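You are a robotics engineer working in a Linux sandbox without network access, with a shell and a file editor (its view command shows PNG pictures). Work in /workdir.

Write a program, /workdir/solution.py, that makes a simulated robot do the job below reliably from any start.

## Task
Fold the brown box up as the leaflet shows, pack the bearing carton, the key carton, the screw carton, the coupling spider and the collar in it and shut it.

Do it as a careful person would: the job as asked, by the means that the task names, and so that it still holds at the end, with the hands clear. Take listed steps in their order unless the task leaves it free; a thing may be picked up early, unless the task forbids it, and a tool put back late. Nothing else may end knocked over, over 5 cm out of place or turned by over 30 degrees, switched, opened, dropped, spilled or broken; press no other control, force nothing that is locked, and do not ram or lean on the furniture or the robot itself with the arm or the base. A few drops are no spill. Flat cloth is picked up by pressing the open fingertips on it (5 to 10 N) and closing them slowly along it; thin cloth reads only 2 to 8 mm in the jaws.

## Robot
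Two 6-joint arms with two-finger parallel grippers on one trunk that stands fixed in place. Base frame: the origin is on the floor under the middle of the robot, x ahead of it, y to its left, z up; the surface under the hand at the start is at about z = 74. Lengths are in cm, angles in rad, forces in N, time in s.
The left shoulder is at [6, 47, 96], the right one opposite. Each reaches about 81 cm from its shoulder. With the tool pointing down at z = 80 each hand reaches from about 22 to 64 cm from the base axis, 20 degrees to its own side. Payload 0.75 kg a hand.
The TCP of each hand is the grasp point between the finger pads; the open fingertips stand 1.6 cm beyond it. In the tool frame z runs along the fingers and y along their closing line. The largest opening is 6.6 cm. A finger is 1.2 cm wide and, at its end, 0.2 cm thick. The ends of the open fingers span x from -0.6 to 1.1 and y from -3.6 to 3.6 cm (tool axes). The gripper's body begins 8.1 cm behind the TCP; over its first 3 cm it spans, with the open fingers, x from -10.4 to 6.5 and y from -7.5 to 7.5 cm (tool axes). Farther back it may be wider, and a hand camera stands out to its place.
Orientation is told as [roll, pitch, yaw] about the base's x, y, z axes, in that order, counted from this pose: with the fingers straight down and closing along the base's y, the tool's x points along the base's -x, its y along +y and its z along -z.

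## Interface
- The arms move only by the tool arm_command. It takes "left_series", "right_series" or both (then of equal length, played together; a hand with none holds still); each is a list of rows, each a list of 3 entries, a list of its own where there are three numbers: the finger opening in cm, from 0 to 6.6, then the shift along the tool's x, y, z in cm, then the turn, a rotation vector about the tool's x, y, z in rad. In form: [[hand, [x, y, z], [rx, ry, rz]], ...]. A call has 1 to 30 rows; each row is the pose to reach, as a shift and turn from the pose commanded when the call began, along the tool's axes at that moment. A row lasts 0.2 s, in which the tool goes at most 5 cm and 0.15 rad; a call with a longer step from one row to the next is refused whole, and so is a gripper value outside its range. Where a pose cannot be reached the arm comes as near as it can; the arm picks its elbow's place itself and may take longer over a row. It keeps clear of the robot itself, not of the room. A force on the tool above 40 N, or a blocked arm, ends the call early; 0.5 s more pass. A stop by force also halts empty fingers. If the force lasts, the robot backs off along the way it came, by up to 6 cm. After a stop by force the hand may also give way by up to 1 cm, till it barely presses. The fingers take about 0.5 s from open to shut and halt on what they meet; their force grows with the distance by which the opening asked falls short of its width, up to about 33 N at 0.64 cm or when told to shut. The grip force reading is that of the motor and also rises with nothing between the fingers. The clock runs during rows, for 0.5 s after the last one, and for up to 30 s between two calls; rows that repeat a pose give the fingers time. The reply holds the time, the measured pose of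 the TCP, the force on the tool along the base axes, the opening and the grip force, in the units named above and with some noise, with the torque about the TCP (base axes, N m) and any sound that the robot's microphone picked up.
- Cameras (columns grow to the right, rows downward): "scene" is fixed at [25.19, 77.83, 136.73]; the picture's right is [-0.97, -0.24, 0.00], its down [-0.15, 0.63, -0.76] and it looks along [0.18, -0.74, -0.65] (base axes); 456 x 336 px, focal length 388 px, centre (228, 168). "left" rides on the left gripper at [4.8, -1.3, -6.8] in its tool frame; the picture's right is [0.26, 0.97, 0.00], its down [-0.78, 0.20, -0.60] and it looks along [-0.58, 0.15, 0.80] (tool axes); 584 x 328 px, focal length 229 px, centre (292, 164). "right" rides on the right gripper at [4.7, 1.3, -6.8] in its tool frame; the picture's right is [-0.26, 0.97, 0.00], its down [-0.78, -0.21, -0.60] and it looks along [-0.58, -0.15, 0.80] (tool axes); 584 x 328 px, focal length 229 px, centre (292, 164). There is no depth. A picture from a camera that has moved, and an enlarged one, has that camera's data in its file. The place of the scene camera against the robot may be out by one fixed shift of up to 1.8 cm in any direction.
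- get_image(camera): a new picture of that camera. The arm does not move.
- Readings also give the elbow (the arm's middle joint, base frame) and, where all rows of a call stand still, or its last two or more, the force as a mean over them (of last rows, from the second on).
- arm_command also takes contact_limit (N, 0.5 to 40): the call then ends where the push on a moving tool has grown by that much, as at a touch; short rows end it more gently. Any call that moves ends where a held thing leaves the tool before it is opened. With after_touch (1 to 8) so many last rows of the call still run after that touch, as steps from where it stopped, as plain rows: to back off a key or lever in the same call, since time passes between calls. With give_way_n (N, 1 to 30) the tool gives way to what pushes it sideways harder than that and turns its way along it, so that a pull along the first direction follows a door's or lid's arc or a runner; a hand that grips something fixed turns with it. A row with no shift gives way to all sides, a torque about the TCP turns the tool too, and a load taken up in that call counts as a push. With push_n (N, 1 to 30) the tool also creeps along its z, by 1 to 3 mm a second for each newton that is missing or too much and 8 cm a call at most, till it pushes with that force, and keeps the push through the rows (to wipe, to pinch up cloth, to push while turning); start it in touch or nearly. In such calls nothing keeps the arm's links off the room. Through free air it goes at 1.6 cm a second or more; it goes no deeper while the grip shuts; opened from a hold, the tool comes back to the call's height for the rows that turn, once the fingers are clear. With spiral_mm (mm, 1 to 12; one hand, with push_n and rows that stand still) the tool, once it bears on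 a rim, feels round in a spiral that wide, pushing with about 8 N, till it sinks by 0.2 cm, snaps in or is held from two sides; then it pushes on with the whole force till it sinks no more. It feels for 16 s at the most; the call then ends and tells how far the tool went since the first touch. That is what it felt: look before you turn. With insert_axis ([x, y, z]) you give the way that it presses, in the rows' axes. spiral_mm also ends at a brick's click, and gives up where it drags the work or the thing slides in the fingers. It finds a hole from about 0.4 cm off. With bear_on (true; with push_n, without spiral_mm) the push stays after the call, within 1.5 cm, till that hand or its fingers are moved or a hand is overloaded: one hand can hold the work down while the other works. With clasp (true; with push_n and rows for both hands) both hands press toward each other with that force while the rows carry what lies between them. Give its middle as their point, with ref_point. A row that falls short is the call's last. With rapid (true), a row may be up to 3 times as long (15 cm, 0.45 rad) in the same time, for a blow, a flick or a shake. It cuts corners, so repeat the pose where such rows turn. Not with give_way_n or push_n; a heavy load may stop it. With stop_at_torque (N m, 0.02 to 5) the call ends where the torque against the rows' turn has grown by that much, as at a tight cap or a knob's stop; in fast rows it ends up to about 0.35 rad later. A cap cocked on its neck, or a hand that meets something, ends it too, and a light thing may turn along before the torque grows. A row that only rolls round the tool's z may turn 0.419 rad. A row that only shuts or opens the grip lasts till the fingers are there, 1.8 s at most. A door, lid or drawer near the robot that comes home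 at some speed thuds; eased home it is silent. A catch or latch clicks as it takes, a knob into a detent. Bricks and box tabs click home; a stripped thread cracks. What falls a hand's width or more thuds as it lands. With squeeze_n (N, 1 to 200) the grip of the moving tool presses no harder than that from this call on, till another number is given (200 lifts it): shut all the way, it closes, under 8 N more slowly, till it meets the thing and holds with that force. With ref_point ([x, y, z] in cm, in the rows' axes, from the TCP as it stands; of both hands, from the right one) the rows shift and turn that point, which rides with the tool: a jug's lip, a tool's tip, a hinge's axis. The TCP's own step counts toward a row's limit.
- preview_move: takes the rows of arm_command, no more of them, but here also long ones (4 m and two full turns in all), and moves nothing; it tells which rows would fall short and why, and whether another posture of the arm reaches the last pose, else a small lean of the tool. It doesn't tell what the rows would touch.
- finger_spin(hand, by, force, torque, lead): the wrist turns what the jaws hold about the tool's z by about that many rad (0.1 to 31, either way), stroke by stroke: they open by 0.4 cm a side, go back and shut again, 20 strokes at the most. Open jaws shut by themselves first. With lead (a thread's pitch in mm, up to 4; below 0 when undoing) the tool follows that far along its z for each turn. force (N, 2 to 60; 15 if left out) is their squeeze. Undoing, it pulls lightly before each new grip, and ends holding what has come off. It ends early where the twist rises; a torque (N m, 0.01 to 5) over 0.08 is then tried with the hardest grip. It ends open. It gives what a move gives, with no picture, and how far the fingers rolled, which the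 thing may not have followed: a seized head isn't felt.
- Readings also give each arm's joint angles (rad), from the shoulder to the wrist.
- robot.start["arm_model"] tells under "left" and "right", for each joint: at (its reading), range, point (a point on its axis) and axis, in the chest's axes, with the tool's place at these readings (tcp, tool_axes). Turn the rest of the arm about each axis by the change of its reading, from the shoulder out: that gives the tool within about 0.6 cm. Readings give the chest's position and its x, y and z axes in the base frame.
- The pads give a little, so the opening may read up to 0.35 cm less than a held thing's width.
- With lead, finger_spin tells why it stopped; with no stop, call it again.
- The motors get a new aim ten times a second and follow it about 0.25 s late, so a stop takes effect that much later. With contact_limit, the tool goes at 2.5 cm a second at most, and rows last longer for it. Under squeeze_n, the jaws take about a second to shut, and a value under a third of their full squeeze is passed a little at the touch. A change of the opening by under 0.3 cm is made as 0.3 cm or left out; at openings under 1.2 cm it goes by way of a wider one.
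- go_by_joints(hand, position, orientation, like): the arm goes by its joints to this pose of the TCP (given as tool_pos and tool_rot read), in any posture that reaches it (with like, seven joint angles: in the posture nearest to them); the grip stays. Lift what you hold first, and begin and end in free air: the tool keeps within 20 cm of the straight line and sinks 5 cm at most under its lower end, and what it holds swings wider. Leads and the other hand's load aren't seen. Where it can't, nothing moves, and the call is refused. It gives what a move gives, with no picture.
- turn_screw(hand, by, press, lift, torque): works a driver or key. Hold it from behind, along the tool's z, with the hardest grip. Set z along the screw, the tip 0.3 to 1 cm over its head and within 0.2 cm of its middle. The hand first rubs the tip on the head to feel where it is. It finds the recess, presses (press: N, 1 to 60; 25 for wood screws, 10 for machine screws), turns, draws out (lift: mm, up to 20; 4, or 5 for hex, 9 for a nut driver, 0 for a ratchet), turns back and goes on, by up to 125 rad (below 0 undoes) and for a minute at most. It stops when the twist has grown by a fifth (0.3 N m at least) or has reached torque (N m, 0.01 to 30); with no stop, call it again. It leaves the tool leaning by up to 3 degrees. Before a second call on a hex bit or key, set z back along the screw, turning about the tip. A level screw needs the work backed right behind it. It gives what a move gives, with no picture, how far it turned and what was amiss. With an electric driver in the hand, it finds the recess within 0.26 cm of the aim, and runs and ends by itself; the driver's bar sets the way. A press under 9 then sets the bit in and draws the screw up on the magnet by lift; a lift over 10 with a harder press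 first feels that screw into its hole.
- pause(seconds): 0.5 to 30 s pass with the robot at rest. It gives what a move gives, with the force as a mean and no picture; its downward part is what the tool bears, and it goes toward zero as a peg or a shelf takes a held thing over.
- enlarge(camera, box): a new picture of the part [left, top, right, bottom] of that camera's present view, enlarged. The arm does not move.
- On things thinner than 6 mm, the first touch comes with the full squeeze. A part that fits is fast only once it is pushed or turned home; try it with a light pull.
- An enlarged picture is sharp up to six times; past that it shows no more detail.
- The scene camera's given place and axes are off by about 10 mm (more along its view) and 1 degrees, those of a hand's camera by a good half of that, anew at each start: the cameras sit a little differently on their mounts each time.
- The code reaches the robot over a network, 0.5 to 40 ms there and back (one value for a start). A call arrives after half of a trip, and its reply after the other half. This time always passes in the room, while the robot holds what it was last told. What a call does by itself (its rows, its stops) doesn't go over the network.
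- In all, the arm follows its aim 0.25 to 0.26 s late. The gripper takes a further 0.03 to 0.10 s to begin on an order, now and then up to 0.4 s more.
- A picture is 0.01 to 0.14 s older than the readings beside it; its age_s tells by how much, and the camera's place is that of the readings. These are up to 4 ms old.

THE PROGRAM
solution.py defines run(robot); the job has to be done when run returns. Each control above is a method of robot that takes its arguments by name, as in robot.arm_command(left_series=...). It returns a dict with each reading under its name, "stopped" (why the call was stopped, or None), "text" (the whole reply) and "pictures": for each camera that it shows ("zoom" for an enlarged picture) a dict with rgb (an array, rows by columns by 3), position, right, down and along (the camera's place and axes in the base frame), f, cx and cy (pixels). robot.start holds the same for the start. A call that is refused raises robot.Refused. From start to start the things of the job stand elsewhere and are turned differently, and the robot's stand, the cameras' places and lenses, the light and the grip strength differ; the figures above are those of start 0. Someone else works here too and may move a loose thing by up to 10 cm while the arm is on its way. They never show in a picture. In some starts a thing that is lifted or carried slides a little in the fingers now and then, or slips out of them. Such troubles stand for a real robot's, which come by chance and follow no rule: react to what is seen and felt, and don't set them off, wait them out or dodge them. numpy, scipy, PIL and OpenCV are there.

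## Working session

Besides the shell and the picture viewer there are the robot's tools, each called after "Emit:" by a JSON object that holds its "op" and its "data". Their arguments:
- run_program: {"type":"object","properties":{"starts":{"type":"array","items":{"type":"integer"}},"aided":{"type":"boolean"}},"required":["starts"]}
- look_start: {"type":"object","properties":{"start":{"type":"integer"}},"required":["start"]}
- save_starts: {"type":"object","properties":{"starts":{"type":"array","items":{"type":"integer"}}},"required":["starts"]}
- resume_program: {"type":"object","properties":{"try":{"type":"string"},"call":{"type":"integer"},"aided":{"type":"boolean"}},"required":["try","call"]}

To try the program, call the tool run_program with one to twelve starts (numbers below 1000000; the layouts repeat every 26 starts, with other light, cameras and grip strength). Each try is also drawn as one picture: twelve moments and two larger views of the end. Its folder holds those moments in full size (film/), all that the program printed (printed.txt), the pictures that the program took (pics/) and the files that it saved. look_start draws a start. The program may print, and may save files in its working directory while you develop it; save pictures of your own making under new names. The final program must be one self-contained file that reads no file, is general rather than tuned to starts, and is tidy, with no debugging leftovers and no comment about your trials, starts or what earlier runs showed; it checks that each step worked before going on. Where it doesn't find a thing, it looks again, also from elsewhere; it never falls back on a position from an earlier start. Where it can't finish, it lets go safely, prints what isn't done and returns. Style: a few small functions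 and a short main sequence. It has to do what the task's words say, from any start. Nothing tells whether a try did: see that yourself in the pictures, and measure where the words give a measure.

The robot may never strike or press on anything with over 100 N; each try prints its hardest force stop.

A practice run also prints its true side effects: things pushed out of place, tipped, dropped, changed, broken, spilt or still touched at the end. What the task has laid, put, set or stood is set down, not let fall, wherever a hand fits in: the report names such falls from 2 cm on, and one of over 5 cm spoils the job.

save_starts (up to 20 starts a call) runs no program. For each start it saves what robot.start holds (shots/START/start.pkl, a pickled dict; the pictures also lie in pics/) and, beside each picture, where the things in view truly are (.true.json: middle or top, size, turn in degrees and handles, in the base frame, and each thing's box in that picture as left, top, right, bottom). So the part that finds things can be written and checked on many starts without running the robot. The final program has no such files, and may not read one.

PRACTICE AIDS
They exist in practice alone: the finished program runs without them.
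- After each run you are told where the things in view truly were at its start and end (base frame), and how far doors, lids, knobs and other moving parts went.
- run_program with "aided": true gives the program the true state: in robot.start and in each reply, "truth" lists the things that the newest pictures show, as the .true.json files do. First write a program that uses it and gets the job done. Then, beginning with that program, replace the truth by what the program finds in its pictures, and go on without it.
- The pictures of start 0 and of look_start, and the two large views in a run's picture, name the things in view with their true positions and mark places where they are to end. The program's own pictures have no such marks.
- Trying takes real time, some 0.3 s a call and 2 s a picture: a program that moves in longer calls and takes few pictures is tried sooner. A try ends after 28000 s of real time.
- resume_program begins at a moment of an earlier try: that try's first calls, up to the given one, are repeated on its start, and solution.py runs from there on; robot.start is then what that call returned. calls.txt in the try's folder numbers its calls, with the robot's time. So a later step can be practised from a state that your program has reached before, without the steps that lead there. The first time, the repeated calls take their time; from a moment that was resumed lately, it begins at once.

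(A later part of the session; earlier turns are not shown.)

```bash
cd /workdir; wc -l src/*.py dev/*.py; ls runs | tail -12
```

```text
   276 src/10_arms.py
    84 src/20_box.py
   185 src/30_sight.py
   112 src/32_look.py
    76 src/35_hold.py
    90 src/40_crease.py
    70 src/50_walls.py
    50 src/60_lid.py
    77 src/70_pack.py
    68 dev/an.py
    16 dev/cl.py
    17 dev/e1.py
    15 dev/e2.py
    12 dev/e3.py
    21 dev/e4.py
    28 dev/e5.py
    27 dev/e6.py
    44 dev/e7.py
    24 dev/e8.py
    50 dev/e9.py
    58 dev/geo.py
    68 dev/h.py
    16 dev/kin.py
    24 dev/lay.py
   205 dev/lib0.py
     9 dev/mk.py
    68 dev/mock.py
    12 dev/show.py
    24 dev/t0.py
    28 dev/t1.py
   188 dev/t2.py
    19 dev/t3.py
    93 dev/t4.py
    11 dev/t5.py
    12 dev/v.py
  2177 total
065_start17
066_start17
067_start17
068_start17
069_start17
070_start17
071_start12
071_start16
071_start17
071_start20
071_start24
071_start5
```

```bash
cd /workdir; cat src/10_arms.py src/20_box.py
```

```text
"""Folds a roll-end mailer from its flat blank, packs five parts in it and shuts it.

Lengths are in cm and forces in N. Joint angles are in rad; folds and leans are in degrees.
"""
import re
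from collections import namedtuple
from itertools import product

import cv2
import numpy as np
from scipy import ndimage
from scipy.optimize import least_squares
from scipy.spatial import cKDTree
from scipy.spatial.transform import Rotation
from scipy.stats import qmc

TABLE = 74.0
OPEN = 6.6
UP = np.array([0.0, 0.0, 1.0])
NO_PUSH = np.zeros(3)


class Failed(Exception):
    """A step did not work."""


class Blocked(Failed):
    """A move was stopped or cannot be reached."""


def sin(degrees):
    return np.sin(np.radians(degrees))


def cos(degrees):
    return np.cos(np.radians(degrees))


def bearing(vector):
    return np.degrees(np.arctan2(vector[1], vector[0]))


def unit(vector):
    return np.asarray(vector, float) / np.linalg.norm(vector)


def turn(vector):
    return cv2.Rodrigues(np.asarray(vector, float))[0]


def turn_vector(matrix):
    return Rotation.from_matrix(matrix).as_rotvec()


def about_y(angle):
    return turn([0, angle, 0])


def about_z(angle):
    return turn([0, 0, angle])


# ---------------------------------------------------------------------------------------- arms

UPPER_ARM, ELBOW_BEND, FOREARM, HAND = 30.585, 0.196, 30.0, 19.97
FINGERTIP = np.array([0.35, 0.0, 1.6])
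JOINT_MIN = np.array([-3.05, -1.81, 0.27, -2.95, 0.1, -3.0])
JOINT_MAX = np.array([3.05, 1.19, 3.1, 2.95, 2.1, 3.0])
JOINT_SAG = np.array([0, 18.5, 8.7, 0, 0, 0]) / 1000
JOINT_FRICTION = np.array([3, 10.5, 6.5, 2, 2, 4.5]) / 1000
JOINT_STIFFNESS = np.array([130, 200, 210, 45, 100, 30]) * 100.0

# The point between the fingertips, the tool's axes, the opening and the force to exert.
Pose = namedtuple('Pose', 'tip axes width push', defaults=[NO_PUSH])


def shifted(pose, shift):
    return Pose(pose.tip + shift, pose.axes, pose.width)


def lowest(pose):
    """The height of the lowest corner of the fingertips."""
    return pose.tip[2] - np.abs(pose.axes[2, :2]) @ [0.45, pose.width / 2]


def camera_frame(picture):
    axes = np.c_[picture['right'], picture['down'], picture['along']]
    return np.array(picture['position']), Rotation.from_matrix(axes).as_matrix()


class Arm:
    """Kinematics of one arm, its calibration and what it was last told."""

    def __init__(self, name, reading):
        self.name = name
        self.side = 1 if name == 'left' else -1
        self.shoulder = np.array([6.0, 47.0 * self.side, 96.0])
        self.offsets = np.zeros(6)
        self.mount = np.zeros(6)
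        self.trim = 0.0
        self.card_shade = np.array([165, 0.47, 0.06])
        self.read(reading)
        self.take_stock()
        (tcp, axes), (eye, camera) = self.reported, camera_frame(reading['pictures'][name])
        self.seat = axes.T @ (eye - tcp), axes.T @ camera

    def read(self, reading):
        self.posture = list(reading[self.name + '_joint angles'])
        self.width = reading[self.name + '_width']
        self.grip = reading[self.name + '_finger_force']
        self.force = np.array(reading[self.name + '_ft_force'])
        self.torque = np.array(reading[self.name + '_wrist_torque'])
        axes = Rotation.from_euler('xyz', reading[self.name + '_tool_rot']).as_matrix()
        tcp, axes = np.array(reading[self.name + '_tool_pos']), axes * [-1, 1, -1]
        self.reported = tcp, axes
        self.encoders = self.joints(Pose(tcp + axes @ FINGERTIP, axes, self.width))

    def take_stock(self):
        """Goes on from the measured pose, as the robot does at the start and after a stop."""
        self.told = self.reported
        self.aim = self.pose()
        self.slack = np.zeros(6)

    def chain(self, q):
        """The TCP, the tool's axes, and a point and an axis for each joint."""
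        waist = about_z(q[0])
        fore = waist @ about_y(q[1] + q[2])
        rolled = fore @ about_z(q[3])
        axes = rolled @ about_y(q[4]) @ about_z(q[5])
        elbow = self.shoulder + UPPER_ARM * (waist @ about_y(q[1] + ELBOW_BEND))[:, 2]
        wrist = elbow + FOREARM * fore[:, 2]
        points = np.array([self.shoulder, self.shoulder, elbow, wrist, wrist, wrist])
        lines = np.array([UP, waist[:, 1], waist[:, 1], fore[:, 2], rolled[:, 1], axes[:, 2]])
        return wrist + HAND * axes[:, 2], axes, points, lines

    def pose_at(self, q, width):
        tcp, axes = self.chain(q)[:2]
        return Pose(tcp + axes @ FINGERTIP, axes, width)

    def pose(self):
        return shifted(self.pose_at(self.encoders + self.offsets, self.width), -self.trim * UP)

    def joints(self, pose):
        wrist = pose.tip - pose.axes @ (FINGERTIP + HAND * UP) - self.shoulder
        span = (wrist @ wrist - UPPER_ARM ** 2 - FOREARM ** 2) / (2 * UPPER_ARM * FOREARM)
        elbow = np.arccos(np.clip(span, -1, 1))
        lift = (np.arctan2(np.hypot(*wrist[:2]), wrist[2])
                - np.arctan2(FOREARM * np.sin(elbow), UPPER_ARM + FOREARM * np.cos(elbow)))
        waist = np.arctan2(wrist[1], wrist[0])
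        rest = (about_z(waist) @ about_y(lift + elbow)).T @ pose.axes
        return np.array([waist, lift - ELBOW_BEND, elbow + ELBOW_BEND,
                         np.arctan2(rest[1, 2], rest[0, 2]), np.arccos(np.clip(rest[2, 2], -1, 1)),
                         np.arctan2(rest[2, 1], -rest[2, 0])])

    def reaches(self, pose, margin=0.0):
        q = self.joints(pose) - self.offsets
        bent = q[2] + self.offsets[2] > JOINT_MIN[2]
        return bent and (q > JOINT_MIN + margin).all() and (q < JOINT_MAX - margin).all()

    def straight(self, poses, step, swing):
        """Small steps along straight lines through the poses."""
        steps, a = [], self.aim
        for b in poses:
            twist = turn_vector(a.axes.T @ b.axes)
            count = int(max(np.linalg.norm(b.tip - a.tip) / step, np.linalg.norm(twist) / swing,
                            np.linalg.norm(b.push - a.push) / 4)) + 1
            for t in np.arange(1, count + 1) / count:
                steps.append(Pose(a.tip + t * (b.tip - a.tip), a.axes @ turn(t * twist),
                                  a.width + t * (b.width - a.width), a.push + t * (b.push - a.push)))
            a = b
        return steps

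    def by_joints(self, pose):
        """Small steps to the pose along a straight line of the joint angles."""
        a, b = self.joints(self.aim), self.joints(pose)
        count = int(max(np.abs(b - a).max() / 0.1, np.linalg.norm(pose.tip - self.aim.tip) / 3)) + 1
        return [self.pose_at(a + t * (b - a), pose.width) for t in np.arange(1, count + 1) / count]

    def orders(self, steps):
        """What to tell the robot for these steps, allowing for offsets, friction and give."""
        orders, (tcp, axes), before = [], self.told, self.joints(self.aim)
        for pose in steps:
            q = self.joints(pose)
            self.slack = np.clip(self.slack + (q - before) / 0.004, -1, 1)
            points, lines = self.chain(q)[2:]
            give = np.cross(lines, pose.tip - points) @ pose.push / JOINT_STIFFNESS
            goal = self.chain(q - self.offsets - JOINT_SAG + JOINT_FRICTION * self.slack + give)
            goal = goal[0] + self.trim * UP, goal[1]
            shift, twist = goal[0] - tcp, turn_vector(axes.T @ goal[1])
            count = int(max(np.linalg.norm(shift) / 4.9, np.linalg.norm(twist) / 0.148)) + 1
            orders += [(tcp + t * shift, axes @ turn(t * twist), float(np.clip(pose.width, 0, OPEN)))
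                       for t in np.arange(1, count + 1) / count]
            tcp, axes, before, self.aim = goal[0], goal[1], q, pose
        return orders

    def rows(self, orders):
        tcp, axes = self.told
        self.told = orders[-1][:2]
        return [[width, (axes.T @ (p - tcp)).tolist(), turn_vector(axes.T @ r).tolist()]
                for p, r, width in orders]


class Rig:
    """Both arms, moved by poses of their fingertips."""

    def __init__(self, robot):
        self.robot = robot
        self.arms = [Arm(name, robot.start) for name in ('left', 'right')]
        self.heard = ''

    def take(self, reading):
        for arm in self.arms:
            arm.read(reading)
        self.heard += reading['text']

    def play(self, paths, wait=1, **options):
        self.heard = ''
        orders = {arm: arm.orders(steps) for arm, steps in paths.items()}
        count, done = max(map(len, orders.values())) + wait, 0
        for series in orders.values():
            series += series[-1:] * (count - len(series))
        while done < count:
            rows = {arm.name + '_series': arm.rows(series[done:done + 30])
                    for arm, series in orders.items()}
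            reply = self.robot.arm_command(**rows, **options)
            self.take(reply)
            let_slip = re.search(r'row (\d+).*left the tool', reply['text'])
            if let_slip and len(paths) == 1:
                arm, = paths
                arm.told = arm.reported
                done += max(int(let_slip[1]) - 1, 1)
            elif reply['stopped'] or 'out of reach' in reply['text']:
                for arm in paths:
                    arm.take_stock()
                raise Blocked(reply['stopped'] or 'a pose was out of reach')
            else:
                done += 30

    def move(self, arm, *poses, step=2.0, swing=0.08, **options):
        """Takes one hand through the poses along straight lines."""
        steps = arm.straight(poses, step, swing)
        if not all(map(arm.reaches, poses)):
            raise Blocked(f'the {arm.name} hand cannot reach that far')
        self.play({arm: steps}, **options)

    def travel(self, goals):
        """Takes the hands through free air."""
        if not all(arm.reaches(pose) for arm, pose in goals.items()):
            raise Blocked('a hand cannot reach that far')
        self.play({arm: arm.by_joints(pose) for arm, pose in goals.items()})

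    def restate(self, arm):
        """Tells the present pose outright, since the robot's sum of many small rows drifts."""
        tcp, axes = arm.told
        angles = Rotation.from_matrix(axes * [-1, 1, -1]).as_euler('xyz')
        self.take(self.robot.go_by_joints(hand=arm.name, position=tcp.tolist(),
                                          orientation=angles.tolist(), like=arm.posture))

    def rise(self, arm, height):
        """Lifts the fingertips to at least this height above the table."""
        missing = TABLE + height - arm.aim.tip[2]
        if missing > 0.5:
            self.move(arm, shifted(arm.aim, missing * UP), step=3.0)

    def hover(self, arm, pose, height=9.0):
        """Brings the hand over a pose, at this height above the table."""
        self.rise(arm, height)
        self.travel({arm: shifted(pose, (TABLE + height - pose.tip[2]) * UP)})
        self.restate(arm)

    def land(self, arm, pose):
        """Sets a fingertip down gently and learns from the touch how high the hand truly is."""
        self.move(arm, shifted(pose, 1.2 * UP), wait=0)
        self.move(arm, shifted(pose, 0), pose._replace(push=-8 * UP), step=0.41)
        arm.trim += np.clip(lowest(arm.pose()) - lowest(pose), -0.5, 0.5)


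# ----------------------------------------------------------------------------------------- box

CARD = 0.3
Panel = namedtuple('Panel', 'parent pivot axis outline')


def both_halves(half):
    return half + [(-u, v) for u, v in half[::-1]]


def cutting_plan():
    """The flat blank. u runs away from the robot, v from the floor's middle toward the lid."""
    plan = {
        'floor': Panel(None, (0, 0), (0, 0), both_halves([(8.18, -8.65), (8.18, 8.65)])),
        'front wall': Panel('floor', (0, -8.65), (-1, 0), both_halves([(8.3, -13.46), (8.3, -8.65)])),
        'wall top': Panel('front wall', (0, -13.46), (-1, 0),
                          both_halves([(7.93, -14.12), (7.93, -13.46)])),
        'inner wall': Panel('wall top', (0, -14.12), (-1, 0), both_halves(
            [(2.72, -18.5), (2.95, -18.8), (6.0, -18.8), (6.27, -18.5), (7.56, -18.5), (7.93, -14.12)])),
        'back wall': Panel('floor', (0, 8.65), (1, 0), both_halves([(8.18, 8.65), (8.18, 13.45)])),
        'lid': Panel('back wall', (0, 13.45), (1, 0), both_halves([(7.82, 13.45), (7.82, 29.75)])),
        'flap': Panel('lid', (0, 29.75), (1, 0), both_halves([(7.3, 29.75), (6.1, 33.72)])),
    }
    paired = {
        'side': ('floor', (8.15, 0), (0, -1), [(8.15, -8.32), (13, -8.32), (13, 8.32), (8.15, 8.32)]),
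        'front ear': ('{} side', (0, -8.32), (-1, 0),
                      [(8.54, -8.32), (8.54, -14.13), (11.8, -14.13), (12.8, -12.13), (12.8, -8.32)]),
        'back ear': ('{} side', (0, 8.32), (1, 0),
                     [(12.8, 8.32), (12.8, 11.88), (11.8, 13.85), (8.55, 13.85), (8.55, 8.32)]),
        'wing': ('lid', (7.7, 0), (0, -1), [(7.7, 14.08), (8.6, 14.3), (9.25, 14.7), (10.18, 15.66),
                                            (10.97, 16.9), (11.8, 18.47), (11.8, 27.55), (7.7, 29.1)]),
    }
    for where, s in (('far', 1), ('near', -1)):
        for name, (parent, pivot, axis, outline) in paired.items():
            plan[f'{where} {name}'] = Panel(parent.format(where), (s * pivot[0], pivot[1]),
                                            (axis[0], s * axis[1]), [(s * u, v) for u, v in outline[::s]])
    return plan


PANELS = cutting_plan()


class Box:
    """Where the box lies and how far each panel is folded.

    The lid may point to either side; v is mirrored with it, so one plan serves for both.
    """

    def __init__(self, place, lid_side):
        self.place = np.array(place, float)
        self.lid_side = lid_side
        self.folds = dict.fromkeys(PANELS, 0.0)

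    @property
    def axes(self):
        return about_z(np.radians(self.place[2])) * [1, self.lid_side, 1]

    def to_base(self, points):
        return np.asarray(points, float) @ self.axes.T + [*self.place[:2], TABLE]

    def from_base(self, points):
        return (points - self.to_base([0, 0, 0])) @ self.axes

    def pose(self, tip, fingers, camera, width, push=NO_PUSH):
        """A pose given in the box's axes: where the fingers point, and the camera's side."""
        z = self.axes @ unit(fingers)
        y = unit(np.cross(z, self.axes @ camera))
        return Pose(self.to_base(tip), np.c_[np.cross(y, z), y, z], width, self.axes @ push)


    def panel_frames(self):
        """For each panel, the turn and the shift that take it from the plan to the box's axes."""
        frames = {None: (np.eye(3), CARD / 2 * UP)}
        for name, panel in PANELS.items():
            (axes, shift), pivot = frames[panel.parent], np.array([*panel.pivot, 0])
            folded = axes @ turn(np.radians(self.folds[name]) * np.array([*panel.axis, 0]))
            frames[name] = folded, shift + (axes - folded) @ pivot
        return frames

    def folded(self, flat):
        """Takes points of the plan, listed by panel, to the box's axes."""
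        frames = self.panel_frames()
        return np.vstack([flat[name] @ frames[name][0].T + frames[name][1] for name in PANELS])
```

```bash
cd /workdir; cat src/30_sight.py src/32_look.py src/35_hold.py
```

```text
# --------------------------------------------------------------------------------------- sight

FINGER = np.array([(x, y, z) for z, xs, ys in (
    (1.6, (-0.1, 0.8), (0, 0.15)), (-3.4, (-2.2, 1.7), (0.35, 2.3)),
    (-4.9, (-2.7, 2.7), (0.45, 2.6)), (-8.1, (-1.9, 1.9), (0.6, 2.6))) for x in xs for y in ys])


def edge_points(spacing, along=0.0, outward=0.0, off_face=0.0):
    """Points on the edges of both faces of each panel, nudged by the given amounts."""
    flat = {}
    for name, panel in PANELS.items():
        corners, rim = np.array([(*corner, 0) for corner in panel.outline]), []
        for a, b in zip(corners, np.roll(corners, -1, 0)):
            nudge = along * unit(b - a) + outward * np.cross(unit(b - a), UP)
            rim += list(np.linspace(a, b, int(np.linalg.norm(b - a) / spacing) + 1, False) + nudge)
        flat[name] = np.vstack([rim + face * (CARD / 2 + off_face) * UP for face in (1, -1)])
    return flat


def carried_by(name, hinge):
    return name is not None and (name == hinge or carried_by(PANELS[name].parent, hinge))


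CORNERS = edge_points(3.0)
CORNER_SPLITS = np.cumsum([len(points) for points in CORNERS.values()])[:-1]
EDGES = [edge_points(0.2, *nudge) for nudge in 0.01 * np.eye(4, 3, -1)]
MOVES_WITH = np.repeat([[carried_by(name, hinge) for hinge in PANELS] for name in PANELS],
                       [len(points) for points in EDGES[0].values()], 0)


def grown(mask, pixels):
    """The mask widened, or narrowed, by so many pixels."""
    disc = cv2.getStructuringElement(cv2.MORPH_ELLIPSE, (2 * abs(pixels) + 1,) * 2)
    return (cv2.dilate if pixels > 0 else cv2.erode)(mask.astype(np.uint8), disc) > 0


def filled(shape, clouds):
    """A mask of the convex hulls of these clouds of pixels."""
    mask = np.zeros(shape, np.uint8)
    for cloud in clouds:
        cv2.fillConvexPoly(mask, cv2.convexHull((16 * cloud).astype(np.int32)), 1, shift=4)
    return mask > 0


def sample(image, pixels, outside=0):
    return ndimage.map_coordinates(image, pixels.T[::-1], order=0, cval=outside)


class View:
    """A picture from a hand's camera, sorted into card, background and hidden parts."""

    def __init__(self, arm, picture):
        eye, camera = camera_frame(picture)
        axes = camera @ arm.seat[1].T
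        self.encoders = arm.joints(Pose(eye + axes @ (FINGERTIP - arm.seat[0]), axes, arm.width))
        self.arm, self.shape = arm, picture['rgb'].shape[:2]
        self.focal, self.centre = picture['f'], np.array([picture['cx'], picture['cy']]) - 0.5
        self.locate(arm.offsets, arm.mount)
        self.measure_colours(picture['rgb'])
        tcp, axes = arm.chain(self.encoders + arm.offsets)[:2]
        fingers = filled(self.shape, [self.pixels(tcp + (FINGER + [0, arm.width / 2, 0]) * [1, s, 1] @ axes.T)
                                      for s in (1, -1)])
        self.fingers = grown(grown(grown(fingers, 22) & (self.light < 0.5), -2), 5)
        self.hidden = self.fingers | grown(grown(self.light < 0.2, -3), 6)
        self.card = ((self.warmth > -0.17) & (self.warmth < 0.45) & ~self.hidden
                     & (np.abs(self.green - 0.12 * self.warmth) < 0.06))
        self.ground = (self.warmth < -0.33) & (self.light > 0.25) & ~self.hidden
        self.votes = cv2.resize(self.card - self.ground.astype(np.float32), None, fx=0.5, fy=0.5,
                                interpolation=cv2.INTER_AREA)
        self.edges, self.normals = self.trace_edges()

    def locate(self, offsets, mount):
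        tcp, axes = self.arm.chain(self.encoders + offsets)[:2]
        self.eye = tcp + axes @ (self.arm.seat[0] + mount[:3])
        self.axes = axes @ turn(mount[3:]) @ self.arm.seat[1]

    def pixels(self, points):
        seen = (points - self.eye) @ self.axes
        return seen[..., :2] / np.maximum(seen[..., 2:], 0.5) * self.focal + self.centre

    def on_level(self, pixels, height):
        rays = np.insert((pixels - self.centre) / self.focal, 2, 1, -1) @ self.axes.T
        return self.eye + rays * (height - self.eye[2]) / np.minimum(rays[..., 2:], -0.01)

    def measure_colours(self, rgb):
        """Brightness and two shades of colour, all against the lit card."""
        self.rgb = cv2.GaussianBlur(rgb.astype(np.float32), (0, 0), 0.8)
        red, green, blue = np.moveaxis(np.log(self.rgb + 8), 2, 0)
        shades = np.dstack([self.rgb.mean(2), red - blue, green - (red + blue) / 2])
        card = (shades[..., 0] > 90) & (np.abs(shades - self.arm.card_shade)[..., 1:] < [0.17, 0.07]).all(2)
        if card.mean() > 0.03:
            self.arm.card_shade = np.median(shades[card], 0)
        self.light = shades[..., 0] / self.arm.card_shade[0]
        self.warmth, self.green = np.moveaxis(shades - self.arm.card_shade, 2, 0)[1:]

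    def trace_edges(self):
        """Points where the card borders on the background, and the outward directions there."""
        warm = self.warmth > -0.27
        border = warm & grown(~warm, 1) & grown(self.card, 2) & grown(self.ground, 3) & ~self.hidden
        points = np.argwhere(border[3:-3, 3:-3])[:, ::-1] + 3.0
        smooth = cv2.GaussianBlur(self.warmth, (0, 0), 1.2)
        normals = -np.c_[sample(np.gradient(smooth, axis=1), points), sample(np.gradient(smooth, axis=0), points)]
        normals /= np.linalg.norm(normals, axis=1, keepdims=True) + 1e-9
        steps = np.arange(-2.5, 3.6, 0.5)
        across = points[:, None] + steps[:, None] * normals[:, None]
        tint = self.rgb[..., 0] - np.exp(self.arm.card_shade[1] - 0.3) * self.rgb[..., 2]
        fall = np.maximum(-np.diff(ndimage.map_coordinates(tint, across.T[::-1], order=1).T), 1e-3) ** 2
        return points + (fall @ (steps[1:] - 0.25) / fall.sum(1))[:, None] * normals, normals

    def agreement(self, corners):
        """How much more card than background there is within a box with these corners."""
        pixels = np.split(self.pixels(corners) / 2 - 0.25, CORNER_SPLITS)
        return self.votes[filled(self.votes.shape, pixels)].sum()

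    def outline(self, box, edges):
        """The numbers, pixels and outward directions of the edge points on the box's outline."""
        points, along, outward, off_face = edges
        sight = points - self.eye
        facing = [((nudged - points) * sight).sum(1) > 0 for nudged in (outward, off_face)]
        kept = np.flatnonzero((facing[0] != facing[1]) & ~sample(self.hidden, self.pixels(points), True))
        pixels = self.pixels(points[kept])
        normals = (self.pixels(along[kept]) - pixels)[:, ::-1] * [1, -1]
        away = self.pixels((outward + off_face - points)[kept]) - pixels
        normals *= (np.sign((normals * away).sum(1)) / (np.linalg.norm(normals, axis=1) + 1e-12))[:, None]
        body = filled(self.shape, np.split(self.pixels(box.to_base(box.folded(CORNERS))), CORNER_SPLITS))
        free = ~sample(body, pixels + 2 * normals) & ~sample(body, pixels + 4 * normals)
        return kept[free], pixels[free], normals[free]

    def match(self, box, edges, scale):
        """Pairs seen edges with the outline: the points' numbers, the misses and their weights."""
        numbers, pixels, normals = self.outline(box, edges)
        drawn, seen = np.c_[pixels, 2 * scale * normals], np.c_[self.edges, 2 * scale * self.normals]
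        distance, nearest = cKDTree(seen).query(drawn, distance_upper_bound=4 * scale)
        self.found, self.expected = (distance < 2.2).sum(), len(distance)
        near = np.isfinite(distance)
        numbers, self.targets, self.across = numbers[near], self.edges[nearest[near]], normals[near]
        self.marks = box.from_base(edges[0][numbers])
        self.weights = 1 / (1 + (distance[near] / (1.5 * scale)) ** 2)
        return numbers, ((self.targets - pixels[near]) * self.across).sum(1)

    def slopes(self, points):
        """How far the matched points move across the outline for each cm that they move."""
        return np.stack([((self.pixels(points + step) - self.pixels(points)) * self.across).sum(1) * 100
                         for step in 0.01 * np.eye(3)], 1)


def fit(box, views, loose=(), scales=(10, 10, 6, 6, 4, 4, 2, 2, 1, 1, 1), camera_play=(0.05, 0.002)):
    """Fits the box's place, its folds and the cameras to the edges; returns the share found."""
    play = np.r_[3, 3, 10, [20 if name in loose else 0.3 for name in PANELS],
                 np.tile(np.repeat(camera_play, 3), len(views))]
    moved, first = np.zeros(len(play)), 3 + len(PANELS)
    for scale in scales:
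        edges, frames = [box.to_base(box.folded(flat)) for flat in EDGES], box.panel_frames()
        pivots = box.to_base([frames[name][0] @ [*p.pivot, 0] + frames[name][1] for name, p in PANELS.items()])
        hinges = box.lid_side * np.array([box.axes @ frames[name][0] @ [*p.axis, 0] for name, p in PANELS.items()])
        system, wanted = np.diag(play ** -2.0), -moved / play ** 2
        for i, view in enumerate(views):
            numbers, misses = view.match(box, edges, scale)
            points = edges[0][numbers]
            slopes, rows = view.slopes(points), np.zeros((len(points), len(play)))
            rows[:, :3] = np.c_[slopes[:, :2], np.radians(np.cross(points - pivots[0], slopes)[:, 2])]
            rows[:, 3:first] = MOVES_WITH[numbers] * np.radians(
                np.cross(points, slopes) @ hinges.T + slopes @ np.cross(pivots, hinges).T)
            rows[:, first + 6 * i:][:, :6] = -np.c_[slopes, np.cross(points - view.eye, slopes)]
            weighted = rows.T * view.weights ** 2 / (6 * scale)
            system, wanted = system + weighted @ rows, wanted + weighted @ misses
        step = np.linalg.solve(system, wanted)
        moved += step
        box.place += step[:3]
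        box.folds = dict(zip(PANELS, list(box.folds.values()) + step[3:first]))
        for view, change in zip(views, step[first:].reshape(-1, 6)):
            view.eye, view.axes = view.eye + change[:3], turn(change[3:]) @ view.axes
    return sum(view.found for view in views) / max(sum(view.expected for view in views), 100)


def search(box, views, places):
    """Puts the box at the best of these places, given with the lid's side."""
    corners = box.folded(CORNERS)

    def agreement(place):
        return sum(view.agreement(Box(place[:3], place[3]).to_base(corners)) for view in views)

    *box.place[:], box.lid_side = max(places, key=agreement)


# ------------------------------------------------------------------------------------- looking

def looking(arm, point, heading, distance, tilt=0.0, roll=0.0):
    """A pose whose camera sees the point beyond the open fingers, facing along the heading."""
    axes = Rotation.from_euler('xyz', [roll, tilt, heading], degrees=True).as_matrix() * [-1, 1, -1]
    sight = [4.4, -1.3 * arm.side, -8.4] + distance * np.array([-0.33, 0.09 * arm.side, 0.94])
    return Pose(point - axes @ sight, axes, OPEN)


def resting(arm):
    return Pose(np.array([32.0, 42.0 * arm.side, TABLE + 24]), np.diag([-1.0, 1.0, -1.0]), OPEN)


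def take_view(rig, arm):
    return View(arm, rig.robot.get_image(camera=arm.name)['pictures'][arm.name])


def around(box, distance, step, angle):
    shifts, turns = np.arange(-distance, distance + 0.1, step), np.arange(-angle, angle + 1, 5 * step)
    return [(*(box.place + change), box.lid_side) for change in product(shifts, shifts, turns)]


def spot_blank(box, view):
    """Matches the flat blank in one view, however far off the camera is, and returns it or None."""
    anywhere = list(product(range(24, 55, 3), range(-30, 31, 3), range(-90, 90, 15), (1, -1)))
    for places in (around(box, 0, 1, 0), around(box, 9, 1.5, 15), anywhere):
        seen = Box(box.place, box.lid_side)
        view.locate(view.arm.offsets, view.arm.mount)
        search(seen, [view], places)
        share = fit(seen, [view], (), (20, 20, 12, 12, 8, 8, 5, 3, 2, 1, 1, 1), (1.5, 0.06))
        if share > 0.8 and view.found > 200:
            return seen
    return None


def adjust(rig, box, views):
    """Fits joint offsets, camera mounts and the blank's place; returns the worst view's miss."""
    play = np.tile(np.repeat([0.06, 0.06, 0.4, 0.01], 3), 2)

    def misses(values):
        box.place[:] = values[24:]
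        for arm, (offsets, mount) in zip(rig.arms, values[:24].reshape(2, 2, 6).copy()):
            arm.offsets, arm.mount = offsets, mount
        for view in views:
            view.locate(view.arm.offsets, view.arm.mount)
            yield (((view.pixels(box.to_base(view.marks)) - view.targets) * view.across).sum(1) * view.weights)[::4]

    values = np.concatenate([np.r_[arm.offsets, arm.mount] for arm in rig.arms] + [box.place])
    values = least_squares(lambda x: np.concatenate([*misses(x), 2 * x[:24] / play]), values, max_nfev=6).x
    worst = max(np.sqrt(np.mean(miss ** 2)) for miss in misses(values))
    for arm in rig.arms:
        arm.aim = arm.pose()
    return worst


def viewpoints(arm, box, count):
    """Varied poses from which this hand sees the blank."""
    poses = []
    for along, heading, distance, tilt, roll in 2 * qmc.Halton(5, scramble=False).random(400) - 1:
        point = box.to_base([0, 7 + 20 * along, 0])
        pose = looking(arm, point, 180 * heading, 34 + 8 * distance, 25 * tilt, 25 * roll)
        x, y, z = pose.tip
        if arm.reaches(pose, 0.2) and 22 < x < 50 and y * arm.side > -12 and z > TABLE + 16:
            poses.append(pose)
    return sorted(poses[:count], key=lambda pose: arm.joints(pose)[5])


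def calibrate(rig):
    """Finds the flat blank and learns from its outline where the hands and cameras truly are."""
    box = Box([36, 0, 0], 1)
    for aside in (6, 15, 10):
        views = []
        for arm in rig.arms:
            rig.travel({other: resting(other) for other in rig.arms})
            poses, looks = [looking(arm, [36, aside * arm.side, TABLE], 0, 40)], 0
            while poses:
                rig.travel({arm: poses.pop(0)})
                rig.restate(arm)
                view = take_view(rig, arm)
                seen = spot_blank(box, view)
                if seen:
                    box = box if views else seen
                    views.append(view)
                    miss = adjust(rig, box, views)
                looks += 1
                if looks == 1:
                    poses = viewpoints(arm, box, 12)
        if all(sum(view.arm is arm for view in views) > 5 for arm in rig.arms) and miss < 1.5:
            print('calibrated', len(views), miss)
            return box
    raise Failed('the flat box was not found')


def watching(box, arm, more=0.0):
    """Where a hand waits, with a good view of its end of the box."""
    end = arm.side * box.lid_side
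    return looking(arm, box.to_base([0, 22 if end > 0 else -11, 0]), -90 * arm.side + more, 33 + more / 4)


def look(rig, box, *loose):
    """Stands back and measures where the box lies and how far the loose panels are folded."""
    for more in (0, 25, -15):
        for arm in rig.arms:
            rig.rise(arm, 10)
        rig.travel({arm: watching(box, arm, more) for arm in rig.arms})
        views = [take_view(rig, arm) for arm in rig.arms]
        share = fit(box, views, loose)
        print('look', share, box.place)
        if share > 0.7:
            return

# ------------------------------------------------------------------------------------- holding

def bear_on_both(rig, arm, pose_for):
    """Feels for the roll at which both fingertips of the pressing hand touch.

    pose_for(lift) has one fingertip raised by that much; the lift found is returned.
    """
    low, high = pose_for(-0.35), pose_for(0.35)
    raised = np.sign(high.axes[2, 1] - low.axes[2, 1])

    def height():
        pose = arm.pose()
        return pose.tip[2] + raised * OPEN / 2 * pose.axes[2, 1]

    rig.land(arm, low)
    rig.move(arm, low)
    ground = height()
    rig.move(arm, high)
    lift = 0.35
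    for _ in range(4):
        gap = height() - ground
        if gap < 0.04:
            break
        lift = max(lift - gap, -0.35)
        rig.move(arm, pose_for(lift))
    return lift


def pressing(box, spot, lean, camera, lift, force):
    """Both open fingertips on the flat card, side by side along u, leaning toward v."""
    pose = box.pose([*spot, CARD], [lift / OPEN, sin(lean), -cos(lean)], [0, camera, 0], OPEN,
                    -force * UP)
    return pose._replace(tip=pose.tip + 0.45 * np.sign(pose.axes[2, 0]) * pose.axes[:, 0])


def hold(rig, box, arm, spot, lean, camera, force=16.0):
    rig.hover(arm, pressing(box, spot, lean, camera, 0, 0))
    return bear_on_both(rig, arm, lambda lift: pressing(box, spot, lean, camera, lift, force))


def pin(rig, box, arm, spot, lean, camera):
    pose = pressing(box, spot, lean, camera, 0, 22)._replace(width=0)
    rig.hover(arm, pose)
    rig.land(arm, pose)
    rig.move(arm, pose)


def leaning(arm, tip, camera):
    """The most upright pose of the shut hand that reaches this point."""
    away = unit((tip - arm.shoulder) * [1, 1, 0])
    for lean in range(8, 42, 2):
        z = sin(lean) * away - cos(lean) * UP
        y = unit(np.cross(z, camera))
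        pose = Pose(tip, np.c_[np.cross(y, z), y, z], 0)
        if arm.reaches(pose, 0.05):
            break
    return shifted(pose, (tip[2] - lowest(pose)) * UP)


def drag(rig, box, goal):
    """Slides the box along the table under the fingertips of both hands."""
    places = [Box(place, box.lid_side) for place in np.linspace(
        box.place, goal, int(np.abs((goal - box.place) * [1, 1, 0.3]).max()) + 4)]
    paths = {}
    for arm in rig.arms:
        spot, camera = ((2, 18), (0, arm.side, 0)) if arm.side == box.lid_side else ((0, -3), (-1, 0, 0))
        poses = [leaning(arm, at.to_base([*spot, CARD]), camera) for at in places]
        pull = 5.5 * unit(poses[-1].tip - poses[0].tip)
        rig.hover(arm, poses[0])
        rig.land(arm, poses[0])
        paths[arm] = ([poses[0]._replace(push=-15 * UP)] * 2
                      + [pose._replace(push=pull - 15 * UP) for pose in poses + poses[-1:]]
                      + [poses[-1]._replace(push=-8 * UP), poses[-1]])
    rig.play(paths)
    box.place = np.array(goal, float)
```

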